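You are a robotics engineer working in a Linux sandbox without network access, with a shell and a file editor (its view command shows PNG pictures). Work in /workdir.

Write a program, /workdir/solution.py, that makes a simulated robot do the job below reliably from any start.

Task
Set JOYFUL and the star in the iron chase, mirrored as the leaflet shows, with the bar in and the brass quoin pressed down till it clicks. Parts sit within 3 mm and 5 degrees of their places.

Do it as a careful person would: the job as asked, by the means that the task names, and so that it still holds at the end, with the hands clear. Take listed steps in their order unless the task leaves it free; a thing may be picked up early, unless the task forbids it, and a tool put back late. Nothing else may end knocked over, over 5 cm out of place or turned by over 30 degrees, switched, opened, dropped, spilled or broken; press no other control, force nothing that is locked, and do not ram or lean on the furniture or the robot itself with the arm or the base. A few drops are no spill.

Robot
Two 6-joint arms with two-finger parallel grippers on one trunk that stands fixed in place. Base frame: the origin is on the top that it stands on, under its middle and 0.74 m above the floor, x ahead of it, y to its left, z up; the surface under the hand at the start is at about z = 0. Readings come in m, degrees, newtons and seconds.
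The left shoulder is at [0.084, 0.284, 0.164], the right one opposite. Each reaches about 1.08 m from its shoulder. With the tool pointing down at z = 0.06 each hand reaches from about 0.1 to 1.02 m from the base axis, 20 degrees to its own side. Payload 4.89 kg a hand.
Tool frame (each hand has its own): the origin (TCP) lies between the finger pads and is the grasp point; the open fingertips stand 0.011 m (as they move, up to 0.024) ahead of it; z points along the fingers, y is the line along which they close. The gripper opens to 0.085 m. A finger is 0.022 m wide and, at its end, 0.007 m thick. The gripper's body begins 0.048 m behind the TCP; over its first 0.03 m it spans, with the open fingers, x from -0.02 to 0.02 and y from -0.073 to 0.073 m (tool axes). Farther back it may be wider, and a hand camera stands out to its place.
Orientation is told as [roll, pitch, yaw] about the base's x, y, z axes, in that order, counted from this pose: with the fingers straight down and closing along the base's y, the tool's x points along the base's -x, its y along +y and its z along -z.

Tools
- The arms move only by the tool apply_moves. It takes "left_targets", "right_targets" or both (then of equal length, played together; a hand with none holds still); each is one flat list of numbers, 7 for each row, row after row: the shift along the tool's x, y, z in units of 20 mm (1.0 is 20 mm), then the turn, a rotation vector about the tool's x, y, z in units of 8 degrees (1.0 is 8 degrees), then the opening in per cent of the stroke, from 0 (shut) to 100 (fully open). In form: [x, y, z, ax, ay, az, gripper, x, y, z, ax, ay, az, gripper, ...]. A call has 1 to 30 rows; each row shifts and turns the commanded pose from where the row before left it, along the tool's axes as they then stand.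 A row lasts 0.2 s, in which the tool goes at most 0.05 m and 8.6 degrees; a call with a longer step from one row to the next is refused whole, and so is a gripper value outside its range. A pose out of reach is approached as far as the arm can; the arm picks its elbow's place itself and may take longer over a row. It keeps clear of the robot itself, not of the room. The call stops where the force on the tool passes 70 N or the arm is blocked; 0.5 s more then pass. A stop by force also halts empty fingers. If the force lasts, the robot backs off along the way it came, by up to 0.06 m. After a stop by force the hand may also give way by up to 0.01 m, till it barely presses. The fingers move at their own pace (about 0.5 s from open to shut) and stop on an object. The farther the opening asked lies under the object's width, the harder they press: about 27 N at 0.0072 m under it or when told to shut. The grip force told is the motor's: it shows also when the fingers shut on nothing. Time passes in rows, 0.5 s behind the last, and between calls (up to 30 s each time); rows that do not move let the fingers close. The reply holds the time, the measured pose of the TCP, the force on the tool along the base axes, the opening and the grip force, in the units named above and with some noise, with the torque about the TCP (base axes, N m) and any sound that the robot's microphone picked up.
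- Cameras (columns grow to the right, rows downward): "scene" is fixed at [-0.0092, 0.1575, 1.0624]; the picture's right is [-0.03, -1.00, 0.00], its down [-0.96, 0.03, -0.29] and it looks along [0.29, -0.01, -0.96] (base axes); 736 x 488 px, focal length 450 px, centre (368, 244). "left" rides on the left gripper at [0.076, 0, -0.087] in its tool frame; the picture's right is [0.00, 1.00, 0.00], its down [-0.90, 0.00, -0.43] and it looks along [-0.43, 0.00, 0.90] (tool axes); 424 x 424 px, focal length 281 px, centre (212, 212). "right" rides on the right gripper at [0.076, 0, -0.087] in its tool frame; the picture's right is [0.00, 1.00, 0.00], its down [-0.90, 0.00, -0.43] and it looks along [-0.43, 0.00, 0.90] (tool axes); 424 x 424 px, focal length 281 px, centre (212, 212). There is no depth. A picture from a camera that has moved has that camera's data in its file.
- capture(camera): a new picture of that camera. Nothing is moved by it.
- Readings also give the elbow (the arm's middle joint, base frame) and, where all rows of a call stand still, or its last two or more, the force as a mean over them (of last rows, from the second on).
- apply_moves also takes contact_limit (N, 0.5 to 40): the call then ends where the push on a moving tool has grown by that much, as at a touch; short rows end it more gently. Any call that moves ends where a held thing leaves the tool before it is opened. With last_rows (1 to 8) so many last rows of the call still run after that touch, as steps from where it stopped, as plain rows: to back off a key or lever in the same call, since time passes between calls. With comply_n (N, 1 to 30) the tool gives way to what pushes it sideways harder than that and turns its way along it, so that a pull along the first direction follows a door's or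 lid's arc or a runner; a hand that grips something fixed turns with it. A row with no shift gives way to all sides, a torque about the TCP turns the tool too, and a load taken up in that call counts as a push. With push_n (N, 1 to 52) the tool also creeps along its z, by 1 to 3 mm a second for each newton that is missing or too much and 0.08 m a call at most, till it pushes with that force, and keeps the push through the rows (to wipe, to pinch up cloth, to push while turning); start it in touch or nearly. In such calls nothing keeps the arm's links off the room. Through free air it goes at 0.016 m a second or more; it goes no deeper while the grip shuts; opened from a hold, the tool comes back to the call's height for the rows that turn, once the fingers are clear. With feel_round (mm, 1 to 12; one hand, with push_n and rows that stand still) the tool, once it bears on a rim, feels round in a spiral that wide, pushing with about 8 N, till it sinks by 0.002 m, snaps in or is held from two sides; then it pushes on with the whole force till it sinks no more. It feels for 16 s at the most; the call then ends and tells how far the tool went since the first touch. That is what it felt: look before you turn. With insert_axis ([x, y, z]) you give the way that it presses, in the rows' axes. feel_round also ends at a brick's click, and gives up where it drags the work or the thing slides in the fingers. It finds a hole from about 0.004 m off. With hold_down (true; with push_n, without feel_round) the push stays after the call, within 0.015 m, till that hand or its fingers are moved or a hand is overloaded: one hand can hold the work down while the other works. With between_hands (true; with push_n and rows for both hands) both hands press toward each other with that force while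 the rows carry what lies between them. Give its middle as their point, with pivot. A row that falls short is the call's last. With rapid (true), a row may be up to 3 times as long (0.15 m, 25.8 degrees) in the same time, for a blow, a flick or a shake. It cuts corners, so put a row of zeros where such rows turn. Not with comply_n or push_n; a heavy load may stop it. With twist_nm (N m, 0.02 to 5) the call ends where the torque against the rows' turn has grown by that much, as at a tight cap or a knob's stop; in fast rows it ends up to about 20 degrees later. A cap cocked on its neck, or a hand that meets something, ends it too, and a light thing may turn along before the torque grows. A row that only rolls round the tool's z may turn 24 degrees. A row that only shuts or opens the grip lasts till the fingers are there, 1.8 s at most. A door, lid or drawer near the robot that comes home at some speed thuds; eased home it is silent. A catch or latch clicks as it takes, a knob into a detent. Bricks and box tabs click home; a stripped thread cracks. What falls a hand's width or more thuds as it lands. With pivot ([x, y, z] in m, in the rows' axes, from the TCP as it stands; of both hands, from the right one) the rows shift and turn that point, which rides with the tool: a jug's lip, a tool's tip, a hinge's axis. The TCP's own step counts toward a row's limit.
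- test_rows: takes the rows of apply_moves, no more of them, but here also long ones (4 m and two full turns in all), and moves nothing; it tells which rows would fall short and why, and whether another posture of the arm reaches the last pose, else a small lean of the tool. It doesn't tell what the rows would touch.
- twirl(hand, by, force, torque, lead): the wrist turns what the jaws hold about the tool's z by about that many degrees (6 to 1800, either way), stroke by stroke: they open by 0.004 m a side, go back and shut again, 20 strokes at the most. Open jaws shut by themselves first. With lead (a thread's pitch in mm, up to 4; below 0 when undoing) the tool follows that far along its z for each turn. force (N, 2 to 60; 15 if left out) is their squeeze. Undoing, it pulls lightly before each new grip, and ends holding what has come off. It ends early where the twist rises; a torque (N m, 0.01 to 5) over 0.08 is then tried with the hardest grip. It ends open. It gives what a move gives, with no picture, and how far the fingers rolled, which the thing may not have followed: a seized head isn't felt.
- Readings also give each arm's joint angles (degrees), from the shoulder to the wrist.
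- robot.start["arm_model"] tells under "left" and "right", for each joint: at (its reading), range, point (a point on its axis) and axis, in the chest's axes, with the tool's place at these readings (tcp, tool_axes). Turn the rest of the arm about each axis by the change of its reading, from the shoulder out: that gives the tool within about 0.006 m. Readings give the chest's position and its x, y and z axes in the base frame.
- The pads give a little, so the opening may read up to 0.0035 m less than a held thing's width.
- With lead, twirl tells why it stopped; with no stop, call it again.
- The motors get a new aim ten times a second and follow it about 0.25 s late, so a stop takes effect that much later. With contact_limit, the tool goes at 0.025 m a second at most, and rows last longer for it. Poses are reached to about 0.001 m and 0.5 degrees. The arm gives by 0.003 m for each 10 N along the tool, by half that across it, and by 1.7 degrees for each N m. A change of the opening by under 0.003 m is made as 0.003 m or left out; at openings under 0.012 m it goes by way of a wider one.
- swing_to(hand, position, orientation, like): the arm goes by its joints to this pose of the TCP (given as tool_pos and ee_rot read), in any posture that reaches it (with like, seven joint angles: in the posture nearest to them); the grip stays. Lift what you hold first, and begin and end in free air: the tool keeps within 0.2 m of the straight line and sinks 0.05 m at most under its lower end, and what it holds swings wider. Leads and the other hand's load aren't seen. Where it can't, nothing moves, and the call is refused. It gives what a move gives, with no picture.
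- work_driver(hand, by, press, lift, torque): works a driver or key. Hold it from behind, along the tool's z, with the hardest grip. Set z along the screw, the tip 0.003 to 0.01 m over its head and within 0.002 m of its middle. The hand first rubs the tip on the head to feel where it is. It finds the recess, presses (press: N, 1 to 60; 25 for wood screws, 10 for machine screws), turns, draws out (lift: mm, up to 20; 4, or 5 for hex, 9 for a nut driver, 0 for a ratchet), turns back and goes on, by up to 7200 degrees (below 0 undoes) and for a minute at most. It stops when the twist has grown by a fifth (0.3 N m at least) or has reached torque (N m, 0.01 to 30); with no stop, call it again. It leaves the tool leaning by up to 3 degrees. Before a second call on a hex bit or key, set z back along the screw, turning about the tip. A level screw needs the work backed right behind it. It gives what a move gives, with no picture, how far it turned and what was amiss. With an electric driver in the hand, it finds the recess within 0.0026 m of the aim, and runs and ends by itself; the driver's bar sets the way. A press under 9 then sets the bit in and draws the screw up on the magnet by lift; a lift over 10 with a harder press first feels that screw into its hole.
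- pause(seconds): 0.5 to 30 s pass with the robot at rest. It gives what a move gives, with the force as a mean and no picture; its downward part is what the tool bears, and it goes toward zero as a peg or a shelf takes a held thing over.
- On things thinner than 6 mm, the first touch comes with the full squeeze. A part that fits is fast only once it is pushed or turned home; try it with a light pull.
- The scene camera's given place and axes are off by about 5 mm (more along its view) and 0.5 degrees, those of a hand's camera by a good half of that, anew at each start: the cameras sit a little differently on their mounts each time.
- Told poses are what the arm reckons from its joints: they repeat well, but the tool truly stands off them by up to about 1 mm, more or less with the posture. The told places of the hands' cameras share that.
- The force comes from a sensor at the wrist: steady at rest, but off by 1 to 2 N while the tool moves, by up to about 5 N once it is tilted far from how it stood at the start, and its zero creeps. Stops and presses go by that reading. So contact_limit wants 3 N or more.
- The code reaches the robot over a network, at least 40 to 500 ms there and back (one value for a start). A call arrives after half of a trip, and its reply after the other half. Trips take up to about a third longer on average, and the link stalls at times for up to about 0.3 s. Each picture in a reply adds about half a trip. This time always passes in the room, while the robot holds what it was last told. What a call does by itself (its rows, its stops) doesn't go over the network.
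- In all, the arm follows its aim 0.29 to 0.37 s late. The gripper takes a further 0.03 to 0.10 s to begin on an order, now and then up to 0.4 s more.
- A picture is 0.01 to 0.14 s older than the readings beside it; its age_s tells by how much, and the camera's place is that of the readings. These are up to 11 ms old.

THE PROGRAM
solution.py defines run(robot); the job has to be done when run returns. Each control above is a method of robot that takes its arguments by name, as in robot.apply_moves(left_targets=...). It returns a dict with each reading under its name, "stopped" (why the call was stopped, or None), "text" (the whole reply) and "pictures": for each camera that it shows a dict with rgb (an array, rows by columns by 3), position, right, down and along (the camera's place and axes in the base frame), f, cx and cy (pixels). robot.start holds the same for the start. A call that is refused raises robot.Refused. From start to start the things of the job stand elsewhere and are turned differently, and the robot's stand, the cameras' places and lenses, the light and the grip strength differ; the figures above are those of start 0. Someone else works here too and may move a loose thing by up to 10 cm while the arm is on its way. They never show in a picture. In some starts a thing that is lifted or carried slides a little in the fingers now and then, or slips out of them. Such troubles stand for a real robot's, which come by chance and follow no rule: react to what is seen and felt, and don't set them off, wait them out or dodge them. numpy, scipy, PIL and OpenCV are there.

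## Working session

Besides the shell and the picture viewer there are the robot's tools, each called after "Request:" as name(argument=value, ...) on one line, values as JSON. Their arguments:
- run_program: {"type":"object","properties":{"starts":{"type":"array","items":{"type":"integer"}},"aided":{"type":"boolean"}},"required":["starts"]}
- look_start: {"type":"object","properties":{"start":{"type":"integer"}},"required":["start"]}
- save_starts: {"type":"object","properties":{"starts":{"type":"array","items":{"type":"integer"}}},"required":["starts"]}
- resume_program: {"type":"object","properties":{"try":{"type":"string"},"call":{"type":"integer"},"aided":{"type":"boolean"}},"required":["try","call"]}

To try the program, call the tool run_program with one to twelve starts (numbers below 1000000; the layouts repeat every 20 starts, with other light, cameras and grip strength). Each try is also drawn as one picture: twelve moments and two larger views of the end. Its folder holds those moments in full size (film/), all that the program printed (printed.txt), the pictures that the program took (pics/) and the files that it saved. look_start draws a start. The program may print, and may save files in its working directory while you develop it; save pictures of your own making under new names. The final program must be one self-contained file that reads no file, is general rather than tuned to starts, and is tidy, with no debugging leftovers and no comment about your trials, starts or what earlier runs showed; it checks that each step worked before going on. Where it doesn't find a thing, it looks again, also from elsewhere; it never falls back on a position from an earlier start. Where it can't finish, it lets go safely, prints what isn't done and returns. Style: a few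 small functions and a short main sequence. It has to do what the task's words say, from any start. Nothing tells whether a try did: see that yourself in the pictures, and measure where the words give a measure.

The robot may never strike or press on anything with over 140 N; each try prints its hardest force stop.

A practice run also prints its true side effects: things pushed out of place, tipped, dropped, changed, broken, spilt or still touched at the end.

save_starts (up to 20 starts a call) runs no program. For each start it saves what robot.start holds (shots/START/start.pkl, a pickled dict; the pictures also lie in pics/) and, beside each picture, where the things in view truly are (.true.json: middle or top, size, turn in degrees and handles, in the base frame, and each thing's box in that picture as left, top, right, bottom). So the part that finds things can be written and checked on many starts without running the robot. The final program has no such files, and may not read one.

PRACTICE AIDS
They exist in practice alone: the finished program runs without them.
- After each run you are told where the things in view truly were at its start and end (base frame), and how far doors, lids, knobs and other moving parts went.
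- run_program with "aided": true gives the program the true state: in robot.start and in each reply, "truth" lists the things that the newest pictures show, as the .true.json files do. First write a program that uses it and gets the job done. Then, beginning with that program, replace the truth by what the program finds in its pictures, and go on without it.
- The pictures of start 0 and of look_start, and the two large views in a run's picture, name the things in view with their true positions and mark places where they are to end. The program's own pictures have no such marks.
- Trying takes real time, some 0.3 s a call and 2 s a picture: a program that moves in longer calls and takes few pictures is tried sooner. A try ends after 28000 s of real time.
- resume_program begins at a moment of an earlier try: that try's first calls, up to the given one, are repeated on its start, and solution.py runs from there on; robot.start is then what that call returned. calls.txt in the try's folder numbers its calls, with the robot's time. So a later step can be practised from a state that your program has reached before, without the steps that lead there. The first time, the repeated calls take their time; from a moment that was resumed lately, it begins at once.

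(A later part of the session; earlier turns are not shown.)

```bash
cd /workdir; ls; ls dev; cat dev/build.sh; wc -l dev/p[1-9]_*.py; cat dev/x_run.py
```

```text
__pycache__
dev
pics
runs
shots
solution.py
start0
tmp
bak
bak2
build.sh
cal.py
cq.py
dl.py
e1.py
e2.py
e3.py
e4.py
ed.py
g1.py
g2.py
ih.py
lg.sh
lib0.py
m1.py
m2.py
m3.py
m4.py
m5.py
meas.py
mont.py
p1_geometry.py
p2_shapes.py
p3_track.py
p4_find.py
p5_arm.py
p6_plan.py
p7_work.py
p8_main.py
rec.py
sh.py
sim.py
t1.py
t10.py
t11.py
t12.py
t2.py
t3.py
t4.py
t5.py
t6.py
t7.py
t8.py
t9.py
u1.py
u2.py
u3.py
u4.py
u5.py
u6.py
u7.py
v1.py
w1.py
w2.py
w3.py
w4.py
w5.py
w6.py
w7.py
x_collect.py
x_exp.py
x_exp_quoin.py
x_gremlin.py
x_resume.py
x_run.py
#!/bin/bash
# usage: build.sh [extra files]; joins the pieces into solution.py
cd /workdir; cat dev/p[1-9]_*.py "$@" > solution.py; python -m py_compile solution.py && wc -l solution.py
   93 dev/p1_geometry.py
  204 dev/p2_shapes.py
  210 dev/p3_track.py
  429 dev/p4_find.py
  133 dev/p5_arm.py
  162 dev/p6_plan.py
  446 dev/p7_work.py
   30 dev/p8_main.py
 1707 total


def note(*args):
    import time
    with open('log.txt', 'a') as f, np.printoptions(precision=2, suppress=True, linewidth=250):
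        print('%4.0f' % (time.time() - T0), *args, file=f)


_run, MOST_SETBACKS = run, 7


def run(robot):
    import time, pickle, traceback
    global T0
    T0 = time.time()
    record, look, init, W = [], Arm.look, Worker.__init__, []

    def spy(arm):
        view, worker = look(arm), W[0]
        s = worker.scene
        record.append(dict(rgb=view.rgb.astype('u1'), told=view.pose, f=view.focal, corr=np.eye(4), tool=arm.tool, gap=arm.gap, side=arm.side,
                           held=worker.held and worker.held.name, hold=worker.hold, tag=traceback.extract_stack()[-2].name,
                           poses={t.name: t.pose for t in [s.board, s.leaflet, s.chase, *s.parts]}, seats={p.name: p.seat for p in s.parts}))
        note('LOOK', len(record) - 1, record[-1]['tag'])
        return view
    Arm.look = spy
    Worker.__init__ = lambda self, robot: (init(self, robot), W.append(self))[0]
    try:
        _run(robot)
    finally:
        pickle.dump(record, open('record.pkl', 'wb'))
```

```bash
cd /workdir; cat dev/p1_geometry.py dev/p2_shapes.py dev/p3_track.py
```

```text
"""Sets JOYFUL and the star in the chase, lays the bar in and presses the quoin home.

Lengths are in mm and angles in degrees. A pose is a 4 x 4 matrix in the base frame. The frames of
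the parts are chosen so that a part in its place is turned like the chase: x points to the far
wall, y to the left, z up.
"""
from collections import namedtuple
from functools import lru_cache
from itertools import cycle, product

import cv2
import numpy as np
from scipy.spatial.transform import Rotation

X, Y, Z = np.eye(3)


class Trouble(Exception):
    """A step did not work out and has to be tried anew."""


# ---------------------------------------------------------------- geometry

def pose(at=(0, 0, 0), turn=(0, 0, 0)):
    """Pose, or stack of poses, from a position and a rotation vector."""
    at, turn = np.broadcast_arrays(np.asarray(at, float), np.asarray(turn, float))
    result = np.zeros(at.shape[:-1] + (4, 4))
    matrices = Rotation.from_rotvec(np.radians(turn).reshape(-1, 3)).as_matrix()
    result[..., :3, :3] = matrices.reshape(at.shape + (3,))
    result[..., :3, 3], result[..., 3, 3] = at, 1
    return result


def turn_of(frame):
    return Rotation.from_matrix(frame[..., :3, :3]).as_rotvec(degrees=True)


def between(first, second):
    """The second pose as seen from the first."""
    return np.linalg.inv(first) @ second


def differ(first, second, mm, degrees):
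    change = between(first, second)
    return np.linalg.norm(change[:3, 3]) > mm or np.linalg.norm(turn_of(change)) > degrees


def rotate(frame, vectors):
    return np.asarray(vectors, float) @ np.swapaxes(frame[..., :3, :3], -1, -2)


def place(frame, points):
    return rotate(frame, points) + (frame[..., None, :3, 3] if frame.ndim > 2 else frame[:3, 3])


def shifted(frame, by):
    return pose(by) @ frame


def unit(vectors):
    return vectors / (np.linalg.norm(vectors, axis=-1, keepdims=True) + 1e-9)


def angle(first, second):
    return np.degrees(np.arccos(np.clip(np.sum(unit(first) * unit(second), -1), -1, 1)))


def heading(frame):
    return np.degrees(np.arctan2(frame[1, 0], frame[0, 0]))


def corners(box):
    return np.array(list(product(*np.transpose(box))), float)


def box_distance(points, box):
    """Signed distance of points from an upright box, given by two opposite corners."""
    outside = np.abs(points - np.mean(box, 0)) - np.ptp(box, axis=0) / 2
    return np.linalg.norm(np.maximum(outside, 0), axis=-1) + np.minimum(outside.max(-1), 0)


def box_blocks(eye, points, box):
    """Which of the lines of sight from the eye to the points pass through the box."""
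    steps = (np.array(box)[:, None] - eye) / (points - eye + 1e-9)
    enter, leave = steps.min(0).max(1), steps.max(0).min(1)
    return (leave - enter > 0.002) & (enter < 0.996) & (leave > 0)


def box_skin(box, step):
    """Points that cover the faces of a box, edges included."""
    axes = [np.linspace(a, b, int(np.ceil(abs(b - a) / step)) + 1) for a, b in np.transpose(box)]
    points = np.array(list(product(*axes)))
    return points[box_distance(points, box) > -1e-6]


# ---------------------------------------------------------------- the things of the job

def arc(x, y, rx, ry, start, end):
    turns = np.radians(np.linspace(start, end, 3 + int(abs(end - start) * rx / 200)))
    return list(zip(x + rx * np.cos(turns), y + ry * np.sin(turns)))


def rectangle(x, y):
    return [(-x, -y), (x, -y), (x, y), (-x, y)]


# Width and mirrored outline of each block in the order of setting, from right to left.
TYPE = {
    'J': (18, [[(14.5, 2), (14.5, 7)] + arc(-7.7, 0, 7, 7, 90, 270) + [(-4.8, -7), (-4.8, -2)]
               + arc(-7.7, 0, 2, 2, 270, 90)]),
    'O': (30, [arc(0, 0, 14.65, 13.05, 0, 346), arc(0, 0, 9.6, 8, 341, 0)]),
    'Y': (25.5, [[(-0.9, 2.5), (-14.5, 2.5), (-14.5, -2.5), (-0.9, -2.5)]
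                 + arc(12, -8.2, 2.6, 2.6, -125, 55) + [(4.5, 0)]
                 + arc(12, 8.2, 2.6, 2.6, -55, 125)]),
    'F': (23, [[(-14.5, -9.5), (14.5, -9.5), (14.5, 9.5), (9.5, 9.5), (9.5, -4.5), (2.5, -4.5),
                (2.5, 6.7), (-2.5, 6.7), (-2.5, -4.5), (-14.5, -4.5)]]),
    'U': (28, [[(14.5, 7), (14.5, 12)] + arc(-2.5, 0, 12, 12, 90, 270)
               + [(14.5, -12), (14.5, -7)] + arc(-2.5, 0, 7, 7, 270, 90)]),
    'L': (20.5, [[(-14.5, -8.2), (14.5, -8.2), (14.5, -3.2), (-9.5, -3.2), (-9.5, 8.2),
                  (-14.5, 8.2)]]),
    'star': (34, [[arc(-1.3, 0, r, r, 36 * i, 0)[0] for i, r in enumerate([15.8, 6.6] * 5)]]),
}
BLOCK_LENGTH, BODY, RELIEF = 36, 21.5, 1.5
BAR, QUOIN, BOARD = (14, 180, 18), (22, 50, 21), (240, 520, 8.5)
# The chase, from the middle of its floor: inner half sizes, wall, floor plate and lugs.
INNER_X, INNER_Y, WALL, WALL_TOP, PLATE = 36.65, 91, 9.6, 12, 5
LUG_X, LUG_IN, LUG_OUT, LUG_TOP = -22.6, 25.6, 35.5, 10
UPRIGHT, ON_A_SIDE, FACE_DOWN = [0 * X], [90 * X, -90 * X, 90 * Y, -90 * Y], [180 * X]


def edge(start, end, first, second, brighter=(0, 0, 0)):
    """Samples along an edge: point, direction, both faces' normals and the way to the light side."""
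    start, end = np.array(start, float), np.array(end, float)
    length = np.linalg.norm(end - start)
    count = int(np.clip(length / 3, 1, 18 + length / 12))
    return [[start + (end - start) * (i + 0.5) / count, unit(end - start), first, second, brighter]
            for i in range(count)]


def sides(outline, z):
    """Start, end and outward normal of each side of an outline with the solid on its left."""
    ring = np.c_[outline, np.full(len(outline), z)]
    ahead = np.roll(ring, -1, 0)
    return list(zip(ring, ahead, np.cross(unit(ahead - ring), Z)))


class Thing:
    """A rigid thing: boxes that hide and obstruct, edges that can be seen, and its pose."""

    def __init__(self, name, boxes, edges=(), at=None):
        self.name, self.boxes, self.edges, self.pose = name, boxes, np.array(edges, float), at


def distance_to(things, points):
    """How far each point is from the nearest of the things."""
    nearest = np.full(len(points), np.inf)
    for thing in things:
        local = place(np.linalg.inv(thing.pose), points)
        for box in thing.boxes:
            nearest = np.minimum(nearest, box_distance(local, box))
    return nearest


class Part(Thing):
    """A box with its frame in the middle, of one colour but for the darker marks on its top.

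    Its sides end at a bevel around its foot.
    """

    def __init__(self, name, size, colour, bevel, marks=(), relief=0):
        self.size, self.colour, self.half = np.array(size, float), colour, np.array(size) / 2
        x, y, z = self.half
        edges, down = [], (bevel - 2 * z) * Z
        for a, b, side in sides(rectangle(x, y), z):
            edges += edge(a, b, side, Z) + edge(a, a + down, side, unit(a - b))
            edges += edge(a + down, b + down, side, unit(side - Z))
        for a, b, side in sides(rectangle(x - bevel, y - bevel), -z):
            edges += edge(a, b, unit(side - Z), -Z)
        for outline in marks if relief else ():
            for a, b, side in sides(outline, z):
                edges += edge(a, b, side, Z, side)
                edges += edge(a + relief * Z, b + relief * Z, -side, Z, side)
        super().__init__(name, [[-self.half, self.half + relief * Z]], edges)
        self.top = np.array(list(product(np.linspace(1 - x, x - 1, int(x)),
                                         np.linspace(1 - y, y - 1, int(y * (1 if relief else 2))),
                                         [z + relief / 2])))
        depth = sum(np.clip([cv2.pointPolygonTest(np.float32(outline), tuple(point[:2]), True)
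                             for point in self.top], -1, 1) / 2 * (-1) ** (i * (relief > 0))
                    for i, outline in enumerate(marks))
        self.marks = unit(depth - np.mean(depth)) if len(marks) else None
        self.skin, self.seat = box_skin(self.boxes[0], 4), None


def make_parts():
    blocks = [Part(name, (BLOCK_LENGTH, width, BODY), 'wood', 1, glyph, RELIEF)
              for name, (width, glyph) in TYPE.items()]
    grooves = [np.add(rectangle(7.8, 0.6), (0, 6 * i)) for i in range(-3, 4)]
    return blocks + [Part('bar', BAR, 'brown', 1), Part('quoin', QUOIN, 'brass', 2, grooves)]


def alike(part):
    """Turns after which a part looks as before."""
    if part.name == 'bar':
        return pose(turn=[0 * X, 180 * X, 180 * Y, 180 * Z])
    return pose(turn=[0 * Z, 180 * Z][:1 + (part.name in ('O', 'quoin'))])


def stances(part):
    """The ways in which a part may rest, by the number of rolls that bring it face up.

    The bar is too long to be gripped by its ends, so its way from a side leads over an end.
    """
    return ([0 * X], [90 * X], [90 * Y]) if part.name == 'bar' else (UPRIGHT, ON_A_SIDE, FACE_DOWN)


def rolls_needed(part, frame):
    ups = (frame @ alike(part))[:, 2, :3]
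    return int(np.argmax([(pose(turn=turns)[:, 2, :3] @ ups.T).max() for turns in stances(part)]))


def place_in_chase(part):
    """Where a part belongs, in the frame of the chase."""
    widths = [width for width, _ in TYPE.values()]
    if part.name in TYPE:
        i = list(TYPE).index(part.name)
        y = sum(widths[:i]) + widths[i] / 2 - INNER_Y + 0.1 * (i + 1) + 0.5 * (part.name == 'star')
        return pose((INNER_X - BLOCK_LENGTH / 2 - 0.3, y, part.half[2]))
    bar_side = INNER_X - BLOCK_LENGTH - BAR[0]
    x = bar_side + BAR[0] / 2 if part.name == 'bar' else (bar_side - INNER_X) / 2
    return pose((x, 0, part.half[2]))


def release_in_chase(part):
    """Where a part is let go. The bar leans back, so that a finger has room beside the row."""
    if part.name != 'bar':
        return place_in_chase(part)
    return pose((LUG_X + 5.3, 0, 0), -18 * Y) @ pose(part.half * (1, 0, 1))


def in_place(part, seat):
    """Whether a part at this pose in the chase counts as set. Gaps are closed up later."""
    offsets = between(place_in_chase(part), seat @ alike(part))
    miss, slack = offsets[0, :3, 3], 7 * X * (part.name != 'quoin')
    return ((miss < 3.5).all() and (miss + slack > -3.5).all()
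            and np.linalg.norm(turn_of(offsets), axis=1).min() < 4.5)


def make_chase():
    x, y, wide, long = INNER_X, INNER_Y, INNER_X + WALL, INNER_Y + WALL
    boxes = [[(-wide, -long, -PLATE), (wide, long, -0.4)]]
    inner = [(-x, y), (x, y), (x, -y), (-x, -y)]
    for s, first, last in ((-1, -LUG_OUT, -LUG_IN), (1, LUG_IN, LUG_OUT)):
        boxes += [[(s * x, -long, 0), (s * wide, long, WALL_TOP)],
                  [(-wide, s * y, 0), (wide, s * long, WALL_TOP)],
                  [(-x, first, 0), (LUG_X, last, LUG_TOP)]]
        inner += [(-x, first), (LUG_X, first), (LUG_X, last), (-x, last)]
    edges = []
    for a, b, side in sides(inner, 0):
        top = (LUG_TOP if LUG_X in (a[0], b[0]) else WALL_TOP) * Z
        edges += edge(a - 0.4 * Z, b - 0.4 * Z, Z, Z, side)
        edges += edge(a + top, b + top, -side, Z, side)
    for a, b, side in sides(rectangle(wide - 0.6, long - 0.6), WALL_TOP):
        edges += edge(a, b, side, Z)
    return Thing('chase', boxes, edges)


def tip_ahead(gap):
    """How far the fingertips stand ahead of the tool's origin at this opening."""
    return np.interp(gap, [0, 14, 36, 50, 60, 70, 78, 85],
                     [23.9, 24.4, 22.9, 21, 19, 16.4, 13.8, 11.2])


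def make_hand(gap, at=None):
    """The gripper in the tool's frame, with the edges of its open fingers."""
    tip, y = tip_ahead(gap), gap / 2
    boxes, edges = [], []
    for s in (-1, 1):
        boxes += [[(-11, s * y, tip - 38), (11, s * (y + 7), tip)],
                  [(-8, s * y, tip - 38), (8, s * (y + 13.5), tip - 6)],
                  [(-15, s * (y + 1), tip - 52), (15, s * (y + 24), tip - 29)],
                  [(-20, s * y / 2, -90), (20, s * (66 + gap / 9), tip - 48)]]
        pad, back = s * (y + 0.43), s * (y + 6.77)
        edges += 3 * edge((11, pad + s, tip - 4), (11, back - s, tip - 4), -Z, -Z, Z)
        edges += edge((-8, pad, tip), (8, pad, tip), -Z, -Z, -s * Y)
        edges += edge((-11.5, pad, tip - 25), (-11.5, pad, tip - 5), -Z, -Z, -s * Y)
        edges += 2 * edge((11, back, tip - 13), (11, back, tip - 5), -Z, -Z, s * Y)
    return Thing('hand', boxes + [[(-21, -40, -90), (21, 40, -48)]], edges, at)


# What stands behind the fingers, in the tool's frame: body, camera and plug.
WRIST_BOXES = [[(-38, -38, -190), (38, 38, -90)], [(38, -24, -120), (102, 24, -80)],
               [(-54, -22, -122), (-25, 22, -82)]]

# The table with the robot's post, the bracket and the foot of the post, and the feet of the arms.
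STAND_BOXES = [[(-2000, -2000, -99), (2000, 2000, 0)], [(-25, -25, 0), (25, 25, 1100)],
               [(-60, -29, 0), (70, 29, 135)], [(-50, -50, 0), (50, 50, 20)],
               [(-15, 345, 0), (135, 495, 100)], [(-15, -495, 0), (135, -345, 100)]]


# ---------------------------------------------------------------- measuring in pictures

MAT_RED, MAT_BLUE = -0.33, -0.16


def nudged(frame, step, axes):
    """The frame shifted and turned about its own origin by six numbers along the given axes."""
    step = np.asarray(step, float)
    result = pose(turn=step[..., 3:] @ axes.T) @ frame
    result[..., :3, 3] = frame[..., :3, 3] + step[..., :3] @ axes.T
    return result


def camera_pose(picture):
    axes = np.array([picture['right'], picture['down'], picture['along']]).T
    return pose(np.array(picture['position']) * 1000,
                Rotation.from_matrix(axes).as_rotvec(degrees=True))


def sample(image, pixels):
    flat = np.clip(pixels.reshape(-1, pixels.shape[-2], 2), -9, 9999).astype(np.float32)
    values = cv2.remap(image, flat, None, cv2.INTER_LINEAR, borderMode=cv2.BORDER_REPLICATE)
    return values.reshape(pixels.shape[:-1] + image.shape[2:])


class View:
    """A picture with the place of its camera, and the hand that it was taken from.

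    Red and blue are told as logarithms of their ratio to green, freed of the camera's colour cast.
    """

    def __init__(self, picture, camera, hand=None):
        self.rgb = np.asarray(picture['rgb'], np.float32)
        self.light = (self.rgb / 255) ** 2.2
        self.tone = np.log(cv2.GaussianBlur(self.rgb, (0, 0), 0.6) + 8)
        self.red, self.blue = (self.tone[..., i] - self.tone[..., 1] for i in (0, 2))
        mat = (self.red < -0.13) & (self.blue < -0.02) & (self.tone[..., 1] > 3.9)
        if mat.mean() > 0.02:
            self.red -= np.median(self.red[mat]) - MAT_RED
            self.blue -= np.median(self.blue[mat]) - MAT_BLUE
        self.focal, self.centre = picture['f'], np.array([picture['cx'], picture['cy']]) - 0.5
        self.pose, self.hand = camera, hand

    @property
    def eye(self):
        return self.pose[:3, 3]

    def project(self, points):
        local = (points - self.eye) @ self.pose[:3, :3]
        return local[..., :2] / np.maximum(local[..., 2:], 1) * self.focal + self.centre

    def onto(self, pixels, height):
        """Where the lines of sight through these pixels meet the level at this height."""
        flat = (np.asarray(pixels, float) - self.centre) / self.focal
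        rays = rotate(self.pose, np.concatenate([flat, np.ones_like(flat[..., :1])], -1))
        drop = np.minimum(rays[..., 2:], -0.05)
        return self.eye + rays * (np.asarray(height)[..., None] - self.eye[2]) / drop

    def frames(self, pixels, margin=4):
        return ((pixels > margin) & (pixels < np.array(self.rgb.shape[1::-1]) - margin)).all(-1)

    def shows(self, points, things):
        """Which points lie in the picture and behind none of the things."""
        seen = self.frames(self.project(points))
        for thing in things:
            inverse = np.linalg.inv(thing.pose)
            eye, local = place(inverse, self.eye), place(inverse, points)
            for box in thing.boxes:
                seen &= ~box_blocks(eye, local, box)
        return seen

    def cover(self, things, grow=0):
        """Mask of the pixels that the things' boxes take up."""
        mask = np.zeros(self.red.shape, np.uint8)
        for thing in things:
            for box in thing.boxes:
                points = place(thing.pose, box_skin(box, np.ptp(box, axis=0).max() / 3))
                points = points[(points - self.eye) @ self.pose[:3, 2] > 15]
                if len(points):
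                    cv2.fillConvexPoly(mask, cv2.convexHull(np.int32(self.project(points) + 0.5)), 1)
        return cv2.dilate(mask, np.ones((2 * grow + 1,) * 2)) > 0

    def edges_of(self, thing, frame):
        """Points, pixels and normals of a thing's edges, and which of them stand out clearly."""
        points = place(frame, thing.edges[:, 0])
        along, first, second = (rotate(frame, thing.edges[:, i]) for i in (1, 2, 3))
        sight = unit(self.eye - points)
        facing = np.array([np.sum(sight * first, -1), np.sum(sight * second, -1)])
        clear = np.where(thing.edges[:, 4].any(1), (facing[0] > 0) & (facing[1] > 0.3),
                         (facing.max(0) > 0.12) & (np.abs(facing - 0.05) > 0.07).all(0))
        pixels = self.project(points)
        normals = unit(self.project(points + along * 0.1) - pixels)[..., ::-1] * (1, -1)
        return points, pixels, normals, clear


def match_edges(view, thing, radius, hiding):
    """Looks across each visible edge sample for the picture's edge.

    Gives the points, their normals in the picture, how far off the edge was found, and a weight.
    """
    points, pixels, normals, clear = view.edges_of(thing, thing.pose)
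    others = [other for other in hiding if other is not thing]
    if thing.name != 'hand':
        clear &= view.shows(points, [thing] if len(thing.boxes) > 1 else [])
        for side in (-1, 1):
            clear &= view.shows(points + side * rotate(view.pose, normals @ np.eye(2, 3)), others)
    if not clear.any():
        return points[clear], normals[clear], np.zeros(0), np.zeros(0)
    points, pixels, normals = points[clear], pixels[clear], normals[clear]
    brighter = view.project(points + rotate(thing.pose, thing.edges[clear, 4])) - pixels
    sign = np.sign(np.sum(brighter * normals, 1))
    steps = np.arange(-radius - 2.5, radius + 2.6, 0.5)
    across = pixels[:, None] + steps[:, None] * normals[:, None]
    tangents = normals[:, None, ::-1] * (1, -1)
    profile = np.mean([sample(view.light, across + t * tangents) for t in (-1.5, -0.5, 0.5, 1.5)], 0)
    slope = cv2.filter2D(profile, -1, np.array([[-0.1, -0.4, -0.5, 0, 0.5, 0.4, 0.1]]))
    strength = np.linalg.norm(slope, axis=2) * (slope[..., 1] * sign[:, None] >= 0)
    middle = strength[:, 4:-4]
    peaks = middle * ((middle >= strength[:, 3:-5]) & (middle > strength[:, 5:-3]))
    best = (peaks * np.exp(-0.5 * (steps[4:-4] / radius) ** 2)).argmax(1) + 4
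    rows = np.arange(len(best))
    before, peak, after = (strength[rows, best + i] for i in (-1, 0, 1))
    offsets = steps[best] + 0.25 * (before - after) / np.minimum(before - 2 * peak + after, -1e-9)
    contrast = peaks[rows, best - 4] / (np.linalg.norm(profile[rows, best], axis=1) + 0.03)
    return points, normals, offsets, np.clip((contrast - 0.08) / 0.4, 0, 1)


def leverage(view, points, normals, frame, axes):
    """How far edges move in the picture for each mm and degree that the frame is nudged."""
    local = (points - view.eye) @ view.pose[:3, :3]
    depth = local[:, 2:]
    pull = np.c_[normals, -np.sum(normals * local[:, :2], 1) / depth[:, 0]] * view.focal / depth
    pull = rotate(view.pose, pull)
    return np.c_[pull @ axes, np.radians(np.cross(points - frame[:3, 3], pull) @ axes)]


def robust_step(levers, offsets, weights, so_far, spread, radius):
    """The nudge that best explains the offsets, given how far off the start is likely to be."""
    stiffness, step = (0.6 / np.asarray(spread, float)) ** 2, np.zeros(len(spread))
    for scale in (1, 0.7, 0.5, 0.35, 0.25, 0.25):
        trust = weights / (1 + ((offsets - levers @ step) / (scale * radius)) ** 2) ** 1.5
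        step = np.linalg.solve(levers.T @ (levers * trust[:, None]) + np.diag(stiffness),
                               levers.T @ (trust * offsets) - stiffness * so_far)
    return step


def track(thing, views, spread, hiding=(), axes=np.eye(3), radii=(4, 3, 2, 1.5, 1.5), riders=()):
    """Refines a thing's pose by its edges and by those of the things that ride along with it.

    Gives the share of the edges that fit, and their number.
    """
    start, moved = thing.pose, np.zeros(6)
    for radius in radii:
        rows = []
        for view, each in product(views, [thing, *riders]):
            points, normals, offsets, weights = match_edges(view, each, radius, [view.hand, *hiding])
            rows.append(np.c_[leverage(view, points, normals, thing.pose, axes), offsets, weights])
        rows = np.concatenate(rows)
        moved += robust_step(rows[:, :6], rows[:, 6], rows[:, 7], moved, spread, radius)
        before, thing.pose = thing.pose, nudged(start, moved, axes)
        for rider in riders:
            rider.pose = thing.pose @ between(before, rider.pose)
    fits = np.minimum(3 * rows[:, 7], 1) * np.exp(-(rows[:, 6] / 0.9) ** 2)
    return fits.sum() / max(len(fits), 1), len(fits)


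def fit_mount(views, chase, told):
    """Where a hand's camera truly sits, from views of the chase and of the open fingers."""
    start, moved = chase.pose, np.zeros(12)
    for radius in (24, 18, 12, 9, 6, 5, 5, 4, 3, 2, 1.5, 1.5):
        rows = []
        for view in views:
            for thing, weight in ((chase, 0.06), (view.hand, radius < 6)):
                points, normals, offsets, weights = match_edges(view, thing, radius, [view.hand])
                of_chase = leverage(view, points, normals, chase.pose, np.eye(3)) * (thing is chase)
                of_camera = -leverage(view, points, normals, view.pose, view.pose[:3, :3])
                rows.append(np.c_[of_chase, of_camera, offsets, weights * weight, weights])
        rows = np.concatenate(rows)
        moved += robust_step(rows[:, :12], rows[:, 12], rows[:, 13], moved,
                             (6, 6, 1, 0.05, 0.05, 2, 3, 3, 5, 0.3, 0.3, 0.3), radius)
        chase.pose, mount = nudged(start, moved[:6], np.eye(3)), told @ pose(moved[6:9], moved[9:])
        for view in views:
            view.pose = view.hand.pose @ mount
    fits = np.abs(rows[rows[:, 14] > 0.5, 12]) < 0.8
    return mount, fits.sum() / max(len(fits), 80 * len(views))


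def squared(hold):
    """A part's pose in the tool's frame once the pads have centred it and turned it flat to them."""
    face = hold[:3, np.abs(hold[1, :3]).argmax()]
    face = face * np.sign(face[1])
    return nudged(hold, np.r_[0, -hold[1, 3], 0, unit(np.cross(face, Y)) * angle(face, Y)], np.eye(3))


def fit_in_hand(view, part, hiding):
    """Refines the pose of a held part, which may have slid between the pads. Gives the fit."""
    start, axes = part.pose, view.hand.pose[:3, :3]
    fit, count = track(part, [view], (1, 0.05, 0.1, 0.02, 0.1, 0.05), hiding, axes)
    fits = [(fit * (count > 15) + 0.06, part.pose)]
    for x, z, turn in sorted(product((0, -4, 4), (0, 4), (0, -12, 12)), key=np.count_nonzero):
        part.pose = nudged(start, (x, 0, z, 0, turn, 0), axes)
        fit, count = track(part, [view], (2, 0.05, 1, 0.02, 3, 0.05), hiding, axes, (6, 4, 3, 2, 1.5))
        fits.append((fit * (count > 15) - 0.015 * np.linalg.norm((part.pose - start)[:3, 3]), part.pose))
        if max(fit for fit, _ in fits) > 0.65:
            break
    note('   fits', np.array([f for f, _ in fits]), 'free', between(view.hand.pose, fits[1][1])[:3, 3] - between(view.hand.pose, start)[:3, 3])
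    fit, part.pose = max(fits, key=lambda item: item[0])
    return fit
```

```bash
cd /workdir; cat dev/p4_find.py
```

```text
# ---------------------------------------------------------------- finding things

COLOURS = {
    'mat': lambda red, blue: (red < -0.13) & (blue < -0.05) & (blue > red - 0.1),
    'ink': lambda red, blue: (red + blue > 0.3) & (red > 0.3),
    'paper': lambda red, blue: (abs(red) < 0.12) & (blue > -0.14),
    'wood': lambda red, blue: (red > -0.03) & (red + blue < 0.1) & (blue < -0.08) & (blue > -1),
    'brown': lambda red, blue: (red > 0.15) & (abs(red + blue - 0.17) < 0.3),
    'brass': lambda red, blue: (red > -0.25) & (red < 0.03 - 0.45 * blue) & (blue < -0.1),
}
# How far off a first guess may be, in mm and degrees, for a tilted and for a flat part.
TILTED, FLAT = (8, 8, 4, 6, 6, 8), (8, 8, 0.05, 0.05, 0.05, 8)
QUARTER_TURNS = pose(turn=Rotation.create_group('O').as_rotvec(degrees=True))


def coloured(view, name):
    return COLOURS[name](view.red, view.blue)


def blobs(mask, least):
    """The pixels of each patch of the mask, largest first."""
    count, labels = cv2.connectedComponents(mask.astype(np.uint8))
    sizes = np.bincount(labels.ravel())
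    return [np.argwhere(labels == i)[:, ::-1] for i in np.argsort(-sizes) if i and sizes[i] >= least]


def mat_points(view):
    """Points of the largest green patch in a view, and of those that fit on one mat with it."""
    mask = cv2.morphologyEx(coloured(view, 'mat').astype(np.uint8), cv2.MORPH_OPEN, np.ones((3, 3)))
    points = np.zeros((0, 3))
    for pixels in blobs(mask, 150):
        patch = view.onto(pixels, BOARD[2])
        if 50 < patch[:, 0].mean() < 700 and abs(patch[:, 1].mean()) < 600:
            joined = np.r_[points, patch]
            size = np.sort(cv2.minAreaRect(np.float32(joined[:, :2]))[1])
            if not len(points) or (size < np.multiply(BOARD[:2], 1.06)).all():
                points = joined
    return points


def mat_middle(view):
    """The middle of what shows of the mat, or None."""
    points = mat_points(view)
    return np.percentile(points, [2, 98], axis=0).mean(0) if len(points) else None


def rectangles(view, size, height, middle, allowed, count=4):
    """Poses of the likeliest level rectangles of this size and height, by their four edges."""
    scale, found = (view.eye[2] - height) / view.focal * 1.2, []
    cells = int(min(800 / scale, 480))
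    half = np.round(np.array(size) / 2 / scale).astype(int)
    square = np.float32([(0, 0), (cells, 0), (cells, cells), (0, cells)])
    layers = np.dstack([view.tone, allowed.astype(np.float32)])
    for yaw in np.arange(0, 180, min(7.5, 200 * scale / max(size))):
        plan = pose((*middle[:2], height), yaw * Z) @ pose((-cells * scale / 2, -cells * scale / 2, 0))
        world = place(plan, square @ np.eye(2, 3) * scale)
        local = (world - view.eye) @ view.pose[:3, :3]
        pixels = local[:, :2] / local[:, 2:] * view.focal + view.centre
        flat = cv2.warpPerspective(layers, cv2.getPerspectiveTransform(np.float32(pixels), square),
                                   (cells, cells))
        slopes = [np.sqrt(cv2.transform(cv2.Sobel(flat, -1, 1 - i, i) ** 2, np.array([[1., 1, 1, 0]])))
                  for i in (0, 1)]
        score = flat[..., 3].copy()
        for i in (0, 1):
            firm = np.maximum(slopes[i] - 1.5 * slopes[1 - i], 0)
            firm = cv2.dilate(firm / (firm + 0.6), np.ones((3, 3)))
            firm = cv2.blur(firm, (1, 2 * half[1] - 1) if i == 0 else (2 * half[0] - 1, 1))
            score *= np.roll(firm, half[i], 1 - i) * np.roll(firm, -half[i], 1 - i)
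        for _ in range(count):
            _, best, _, cell = cv2.minMaxLoc(score)
            found.append((best, plan @ pose((cell[0] * scale, cell[1] * scale, 0))))
            cv2.circle(score, cell, int(half.min()) + 3, 0, -1)
    kept = []
    for _, frame in sorted(found, key=lambda item: -item[0]):
        if all(np.linalg.norm(frame[:3, 3] - other[:3, 3]) > 8 for other in kept):
            kept.append(frame)
    return kept[:count]


def mark_match(view, part, frames):
    """How well the marks on a part's top agree with the picture, for each of these poses."""
    if part.colour == 'wood':
        signal = view.red + view.blue
    else:
        green = view.rgb[..., 1]
        signal = (cv2.medianBlur(np.uint8(green), 9) - green) / (green + 8)
    values = sample(signal, view.project(place(frames, part.top)))
    return unit(values - values.mean(-1, keepdims=True)) @ part.marks


def facing(view, frames):
    """How squarely the tops of things at these poses face the camera."""
    return np.sum(unit(view.eye - frames[..., :3, 3]) * frames[..., :3, 2], -1)


def likeness(views, part):
    """From 0 to 1, how well the colour and the marks in the pictures suit a part at its pose.

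    The marks are judged from near by where that is possible.
    """
    points = place(part.pose, np.r_[box_skin([-part.half * 0.7, part.half * 0.7], 6), part.top[::3]])
    colour, ink, near_marks, far_marks = 0, 0, [], []
    for view in views:
        pixels = view.project(points[view.shows(points, [view.hand])])
        if len(pixels) > len(points) / 3:
            red, blue = sample(view.red, pixels), sample(view.blue, pixels)
            inked = COLOURS['ink'](red, blue) & (part.colour == 'wood')
            glare = (sample(view.rgb, pixels)[:, 1] > 225) & (part.colour == 'brass')
            colour = max(colour, 1.25 * np.mean(COLOURS[part.colour](red, blue) | inked | glare))
            ink = max(ink, inked.mean())
            if part.marks is not None and facing(view, part.pose) > 0.25:
                match = mark_match(view, part, part.pose) / (0.85 if part.colour == 'wood' else 0.5)
                if np.linalg.norm(view.eye - part.pose[:3, 3]) < 260:
                    near_marks.append(match)
                else:
                    far_marks.append(max(match, 0.9 * (part.colour == 'brass')))
    marks = near_marks or far_marks
    unseen = 1 if part.marks is None else 0.8 * max(0, 1 - 3 * ink)
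    return min(colour, 1) * (np.clip(max(marks), 0.3, 1) if marks else unseen)


def is_flat(frame):
    return np.abs(frame[2, :3]).max() > 0.9995


def laid(view, part, bed, turns, point, pixel):
    """Poses of a part, turned as given and lying on a bed, with this point of it at a pixel."""
    frames = bed @ turns
    offsets = rotate(frames, [point])[:, 0]
    heights = bed[2, 3] - place(turns, corners(part.boxes[0]))[..., 2].min(-1) + offsets[:, 2]
    frames[:, :3, 3] = view.onto(np.tile(pixel, (len(turns), 1)), heights) - offsets
    return frames


class Scene:
    """What is known of the things on the table. A pose of None means that the thing is lost."""

    def __init__(self):
        self.parts, self.chase = make_parts(), make_chase()
        x, y, z = np.divide(BOARD, 2)
        self.board = Thing('board', [[(-x, -y, -2 * z), (x, y, 0)]])
        self.leaflet = Thing('leaflet', [[(-2, -215, -20), (150, 215, 300)]])
        self.table = Thing('table', STAND_BOXES, at=np.eye(4))
        self.bare_mat, self.doubtful = None, []

    def solids(self, but=None):
        things = [self.table, self.board, self.leaflet, self.chase, *self.parts]
        return [thing for thing in things if thing.pose is not None and thing is not but]

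    def hiding(self):
        return [thing for thing in (self.chase, *self.parts) if thing.pose is not None]

    def loose(self):
        """The parts that are still to be set, in their order."""
        return [part for part in self.parts if part.seat is None]

    def forget_loose(self):
        for part in self.loose():
            part.pose = None

    def lying(self):
        """The loose parts whose poses are known."""
        return [part for part in self.loose() if part.pose is not None]

    def covered(self, part):
        """Whether a loose part lies on or over this one."""
        return distance_to(self.lying(), place(part.pose, part.top) + 10 * Z).min() < 10

    def on_chase(self, part):
        """Whether a part reaches over the inside of the chase."""
        points = place(between(self.chase.pose, part.pose), part.skin)
        return (np.abs(points[:, :2]) < (INNER_X, INNER_Y)).all(1).any()

    def is_stale(self):
        """Whether the part due next is lost, or a set part that was covered can be checked now."""
        return (any(part.pose is None for part in self.loose()[:1])
                or not all(map(self.covered, self.doubtful)))

    def level(self, points):
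        """Height of the top of whatever is known to lie under these points."""
        height = np.zeros(np.shape(points)[:-1])
        for thing in [self.board] + self.hiding():
            inverse = np.linalg.inv(thing.pose)
            feet = place(inverse, points * (1, 1, 0))
            for box in thing.boxes:
                ends = [(corner - feet) / (inverse[:3, 2] + 1e-9) for corner in box]
                enter, leave = np.minimum(*ends).max(-1), np.maximum(*ends).min(-1)
                height = np.maximum(height, leave * (leave > enter))
        return height

    def clearance(self, points, but=None):
        """How far each point is from the nearest known thing."""
        return distance_to(self.solids(but), points)

    def open_ground(self, view):
        """Mask of the pixels in which a lost part may show."""
        pixels = np.dstack(np.indices(view.red.shape)[::-1])
        spots = place(np.linalg.inv(self.board.pose), view.onto(pixels, 15))
        near = (np.abs(spots[..., 0]) < 260) & (np.abs(spots[..., 1]) < 420)
        known = [part for part in self.parts if part.pose is not None and part not in self.doubtful]
        return near & ~view.cover([view.hand], 1) & ~view.cover(known) & ~self.on_leaflet(view, pixels)

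    def on_leaflet(self, view, pixels):
        if self.leaflet.pose is None:
            return np.zeros(pixels.shape[:2], bool)
        spots = place(np.linalg.inv(self.leaflet.pose), view.onto(pixels, 25))
        return (spots[..., 0] > -10) & (np.abs(spots[..., 1]) < 215 + spots[..., 0])

    def find_board(self, view):
        points = mat_points(view)
        if not len(points):
            return False
        centre, size, yaw = cv2.minAreaRect(np.float32(points[:, :2]))
        yaw = (yaw + 90 * (size[0] > size[1]) + 90) % 180 - 90
        whole = np.allclose(sorted(size), BOARD[:2], rtol=0.06)
        if whole:
            self.board.pose, self.bare_mat = pose((*centre, BOARD[2]), yaw * Z), points
        return whole

    def find_leaflet(self, view):
        """Fits a line to where the table gives way to the paper, beyond the board."""
        x, y = np.meshgrid(np.arange(100, 330.), np.arange(-420, 421, 4.))
        points = place(self.board.pose, np.dstack([x, y, np.full_like(x, -BOARD[2])]))
        paper = coloured(view, 'paper') & ~view.cover([view.hand], 2) & (view.tone[..., 1] > 4.2)
        pixels = view.project(points)
        paper = (sample(paper.astype(np.float32), pixels) > 0.5) & view.frames(pixels)
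        paper = cv2.morphologyEx(paper.astype(np.uint8), cv2.MORPH_OPEN, np.ones((2, 3))) > 0
        foot = points[np.arange(len(x)), paper.argmax(1)][paper.any(1)]
        lines = [(foot[:, 0] + foot[:, 1] * np.tan(np.radians(yaw)), yaw)
                 for yaw in np.arange(-25, 25, 0.5)]
        votes = [(abs(xs - x0) < 3, x0, yaw) for xs, yaw in lines for x0 in xs[::3]]
        if not votes:
            return False
        on_line, x0, yaw = max(votes, key=lambda vote: vote[0].sum())
        line = pose((x0, 0, 0), yaw * Z)
        along = place(np.linalg.inv(line), foot[on_line])[:, 1]
        self.leaflet.pose = line @ pose((0, (along.min() + along.max()) / 2, 0), 26 * Y)
        self.leaflet.boxes[0] = [(-2, -425 + np.ptp(along) / 2, -20), (150, 425 - np.ptp(along) / 2, 300)]
        return np.ptp(along) > 200

    def find_chase(self, view):
        pixels = np.dstack(np.indices(view.red.shape)[::-1])
        spots = place(np.linalg.inv(self.board.pose), view.onto(pixels, 20))
        allowed = (np.abs(spots[..., :2]) < np.add(BOARD[:2], 100) / 2).all(-1)
        top, tried = BOARD[2] + PLATE + WALL_TOP, []
        for size in ((2 * INNER_X, 2 * INNER_Y), (2 * (INNER_X + WALL), 2 * (INNER_Y + WALL))):
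            for frame, half_turn in product(
                    rectangles(view, size, top, self.board.pose[:3, 3], allowed, 2), (0, 180)):
                self.chase.pose = frame @ pose(-WALL_TOP * Z, half_turn * Z)
                fit, count = track(self.chase, [view], (6, 6, 4, 0.01, 0.01, 3), radii=(6, 4, 3, 2, 1.5))
                tried.append((fit * (count > 60), self.chase.pose))
        fit, frame = max(tried, key=lambda item: item[0])
        self.chase.pose = self.on_board(frame, view) if fit > 0.45 else None
        return fit > 0.45

    def on_board(self, frame, view):
        """The pose of the chase, slid along the line of sight to where it stands on the board."""
        return pose(view.onto(view.project(frame[:3, 3]), BOARD[2] + PLATE), heading(frame) * Z)

    def beds(self, middle, size):
        """Tilts and heights at which something of this size may lie around a level pose."""
        grid = box_skin([np.r_[-size / 2, 0], np.r_[size / 2, 0]], 4)
        levels = self.level(place(middle, grid))
        flat = [pose(levels.max() * Z), pose(levels.min() * Z)]
        if np.ptp(levels) < 1:
            return flat[:1]
        slope = rotate(middle, np.linalg.lstsq(grid, levels - levels.mean(), rcond=None)[0])
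        steepness = np.clip(np.degrees(np.arctan(np.linalg.norm(slope))), 3, 35)
        return flat + [pose((levels.min() + levels.max()) / 2 * Z, unit(np.cross(slope, Z)) * tilt)
                       for tilt in (steepness, 22)]

    def settle(self, views, part, frame):
        """Fits a lying part from this guess on. Gives how sure that is, the part and its pose."""
        part.pose, spread, hiding = frame, FLAT if is_flat(frame) else TILTED, self.hiding()
        views = views[:1] + [view for view in views[1:]
                             if view.shows(frame[None, :3, 3], [view.hand])[0]]
        track(part, views[:1], spread, hiding, radii=(5, 3, 2))
        fit, count = track(part, views, spread, hiding, radii=(3, 2, 1.5))
        odds = (1 if spread is FLAT else 0.93) * (1 if frame[2, 2] > -0.7 else 0.85)
        score = fit * likeness(views, part) * min(1, count / 25) * odds
        fits, part.pose = [(score, part, part.pose)], None
        if spread is TILTED and score > 0.3:
            fits.append(self.settle(views, part, self.flattened(part, fits[0][2])))
        return max(fits, key=lambda fit: fit[0])

    def flattened(self, part, frame):
        """A tilted pose of a part, laid flat on what is under its middle."""
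        axis = np.abs(frame[2, :3]).argmax()
        up = frame[:3, axis] * np.sign(frame[2, axis])
        drop = frame[2, 3] - self.level(frame[None, :3, 3])[0] - part.half[axis]
        return nudged(frame, np.r_[-drop * Z, unit(np.cross(up, Z)) * angle(up, Z)], np.eye(3))

    def by_glyph(self, views, blocks):
        """Fits for the patches of red in the first view."""
        view, yaws = views[0], pose(turn=np.arange(0, 360, 10)[:, None] * Z)
        least = 50 * (view.focal / view.eye[2]) ** 2
        for pixels in blobs(coloured(view, 'ink') & self.open_ground(view), least)[:12]:
            guesses, pixel = [], pixels.mean(0)
            beds = self.beds(pose(view.onto(pixel, 30)), np.array([40, 40]))
            for block, bed, stance in product(blocks, beds, pose(turn=UPRIGHT + ON_A_SIDE)):
                middle = np.average(block.top, 0, block.marks - block.marks.min())
                frames = laid(view, block, bed, yaws @ stance, middle, pixel)
                scores = mark_match(view, block, frames) * (facing(view, frames) > 0.25)
                peaks = (scores > np.roll(scores, 1)) & (scores >= np.roll(scores, -1))
                guesses += [(scores[i] + 0.05 * stance[2, 2], block, frames[i])
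                            for i in np.flatnonzero(peaks)]
            guesses.sort(key=lambda guess: -guess[0])
            for score, block, frame in guesses[:3 + 4 * len(beds)]:
                if score > max(0.5, guesses[0][0] - 0.2):
                    yield self.settle(views, block, frame)

    def by_outline(self, views, part, rolls):
        """Fits for rectangles in the first view that match the part, rolled in one of these ways."""
        view = views[0]
        allowed = self.open_ground(view) & coloured(view, part.colour)
        allowed = cv2.morphologyEx(allowed.astype(np.uint8), cv2.MORPH_CLOSE, np.ones((5, 5)))
        for stance in pose(turn=rolls):
            size = np.abs(stance[:3, :3]) @ part.size
            for frame in rectangles(view, size[:2], size[2] + 6, view.onto(view.centre, 0), allowed):
                turns = pose(turn=np.add((0, 180), heading(frame))[:, None] * Z) @ stance
                for bed in self.beds(frame, size[:2] + 4):
                    for guess in laid(view, part, bed, turns[:1 + (part.colour == 'wood')],
                                      stance[2, :3] * size[2] / 2, view.project(frame[:3, 3])):
                        yield self.settle(views, part, guess)

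    def by_place(self, views, bar):
        """Fits for the bar in the chase, where the row beside it outshines its outline."""
        for back in (0, 4, 8):
            fit = self.settle(views, bar, self.chase.pose @ shifted(place_in_chase(bar), -back * X))
            if in_place(bar, between(self.chase.pose, fit[2])):
                yield fit

    def accept(self, fits, least):
        """Gives each lost part the pose that fits best, unless something else is there."""
        for score, part, frame in sorted(fits, key=lambda fit: -fit[0]):
            core = place(frame, box_skin([4 - part.half, part.half - 4], 8))
            if score > least and part.pose is None and self.clearance(core).min() > 0:
                part.pose, seat = frame, between(self.chase.pose, frame)
                part.seat = seat if in_place(part, seat) else None
                note('found', part.name, '%.2f' % score, frame[:3, 3].round(), '%.0f/%.0f' % (heading(frame), angle(frame[:3, 2], Z)), part.seat is not None)

    def find_parts(self, views):
        """Looks for lost parts that show their face, and for the one due next in any stance."""
        orders = [views[i:] + views[:i] for i in range(len(views))]
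        for part in self.loose()[:1]:
            if part.name == 'bar':
                self.accept(self.by_place(views, part), 0.4)
        for least, order in product((0.7, 0.5), orders):
            lost = [part for part in self.parts if part.pose is None]
            if any(part.colour == 'wood' for part in lost):
                self.accept(self.by_glyph(order, [p for p in lost if p.colour == 'wood']), least)
            for part in lost:
                if part.colour != 'wood':
                    turns = UPRIGHT + [90 * Y] * (part.name == 'bar')
                    self.accept(self.by_outline(order, part, turns), least)
        for part in self.loose()[:1]:
            if part.pose is None:
                self.accept([fit for order in orders
                             for fit in self.by_outline(order, part, ON_A_SIDE + FACE_DOWN)], 0.35)

    def confirm(self, views, part):
        """Refines the pose of a lying part from near by. Tells whether it is there at all.

        The part may turn out to lie in another way that has much the same outline.
        """
        start = part.pose
        score, _, frame = self.settle(views, part, start)
        fits = [(score + 0.12, part, frame)]
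        for turn in QUARTER_TURNS if score < 0.7 else ():
            growth = np.abs(turn[:3, :3]) @ part.half - part.half
            if np.abs(growth).max() < 2.1:
                other = shifted(start @ turn, np.abs(start[2, :3]) @ growth * Z)
                fits.append(self.settle(views, part, other))
        self.accept(fits, 0.5)
        return part.pose is not None

    def follow_chase(self, views):
        """Refines the pose of the chase, and then the seats of the parts that are set in it."""
        before, hiding = self.chase.pose, self.hiding()
        riders = [part for part in self.parts if part.seat is not None]
        fit, count = track(self.chase, views, (1.5, 1.5, 0.01, 0.01, 0.01, 1), hiding,
                           radii=(6, 4, 3, 2, 1.5), riders=riders)
        note('chase fit %.2f' % fit, count, self.chase.pose[:3, 3], '%.2f' % heading(self.chase.pose), 'moved', (self.chase.pose - before)[:3, 3])
        found = fit > 0.35 and count > 30
        for part in riders if found else ():
            fit, count = track(part, views, (0.2, 0.2, 0.01, 0.01, 0.01, 0.2), hiding, radii=(2, 1.5))
            if fit > 0.5 and count > 25:
                part.seat = between(self.chase.pose, part.pose)
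            part.pose = self.chase.pose @ part.seat
        return found

    def check_seat(self, views, part, least=0.4):
        """Tells whether a part lies flat in its place in the chase, and notes just where."""
        if part.seat is None:
            turns = between(self.chase.pose @ alike(part), part.pose)
            turn = alike(part)[np.linalg.norm(turn_of(turns), axis=1).argmin()]
            part.pose = self.chase.pose @ place_in_chase(part) @ turn
        hiding = self.hiding()
        proud = 1.5 if part.name == 'quoin' else 0.01
        fit, count = track(part, views, (2, 2, proud, 0.01, 0.01, 2), hiding, radii=(4, 3, 2, 1.5))
        seat, score = between(self.chase.pose, part.pose), fit * likeness(views, part)
        free_fit, _ = track(part, views, (2, 2, 2, 4, 4, 2), hiding)
        note('SEAT', part.name, 'fit %.2f score %.2f' % (fit, score), count, (seat - place_in_chase(part))[:3, 3], 'free %.2f' % free_fit, (between(self.chase.pose, part.pose) - place_in_chase(part))[:3, 3], '%.1f' % angle(part.pose[:3, 2], Z))
        good = score > least and count > 15 and fit > free_fit - 0.25 and in_place(part, seat)
        part.seat = seat if good else part.seat
        part.pose = None if part.seat is None else self.chase.pose @ part.seat
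        return good

    def review(self, views, older):
        """Finds board and chase again, checks the parts that are set and looks for the others."""
        self.find_board(views[0])
        before = self.chase.pose
        if not self.follow_chase(views) and not self.find_chase(views[0]):
            self.chase.pose = before
        seated = [part for part in self.parts if part.seat is not None]
        for part in self.parts:
            part.pose = self.chase.pose @ part.seat if part in seated else None
        self.doubtful = [part for part in seated if not self.check_seat(views, part, 0.7)]
        self.find_parts(views + older)
        covered = list(filter(self.covered, self.doubtful))
        gone = [part for part in self.doubtful
                if part not in covered and not self.check_seat(views, part)]
        self.doubtful = covered
        for part in gone:
            part.seat = part.pose = None
        if gone:
            self.find_parts(views + older)
```

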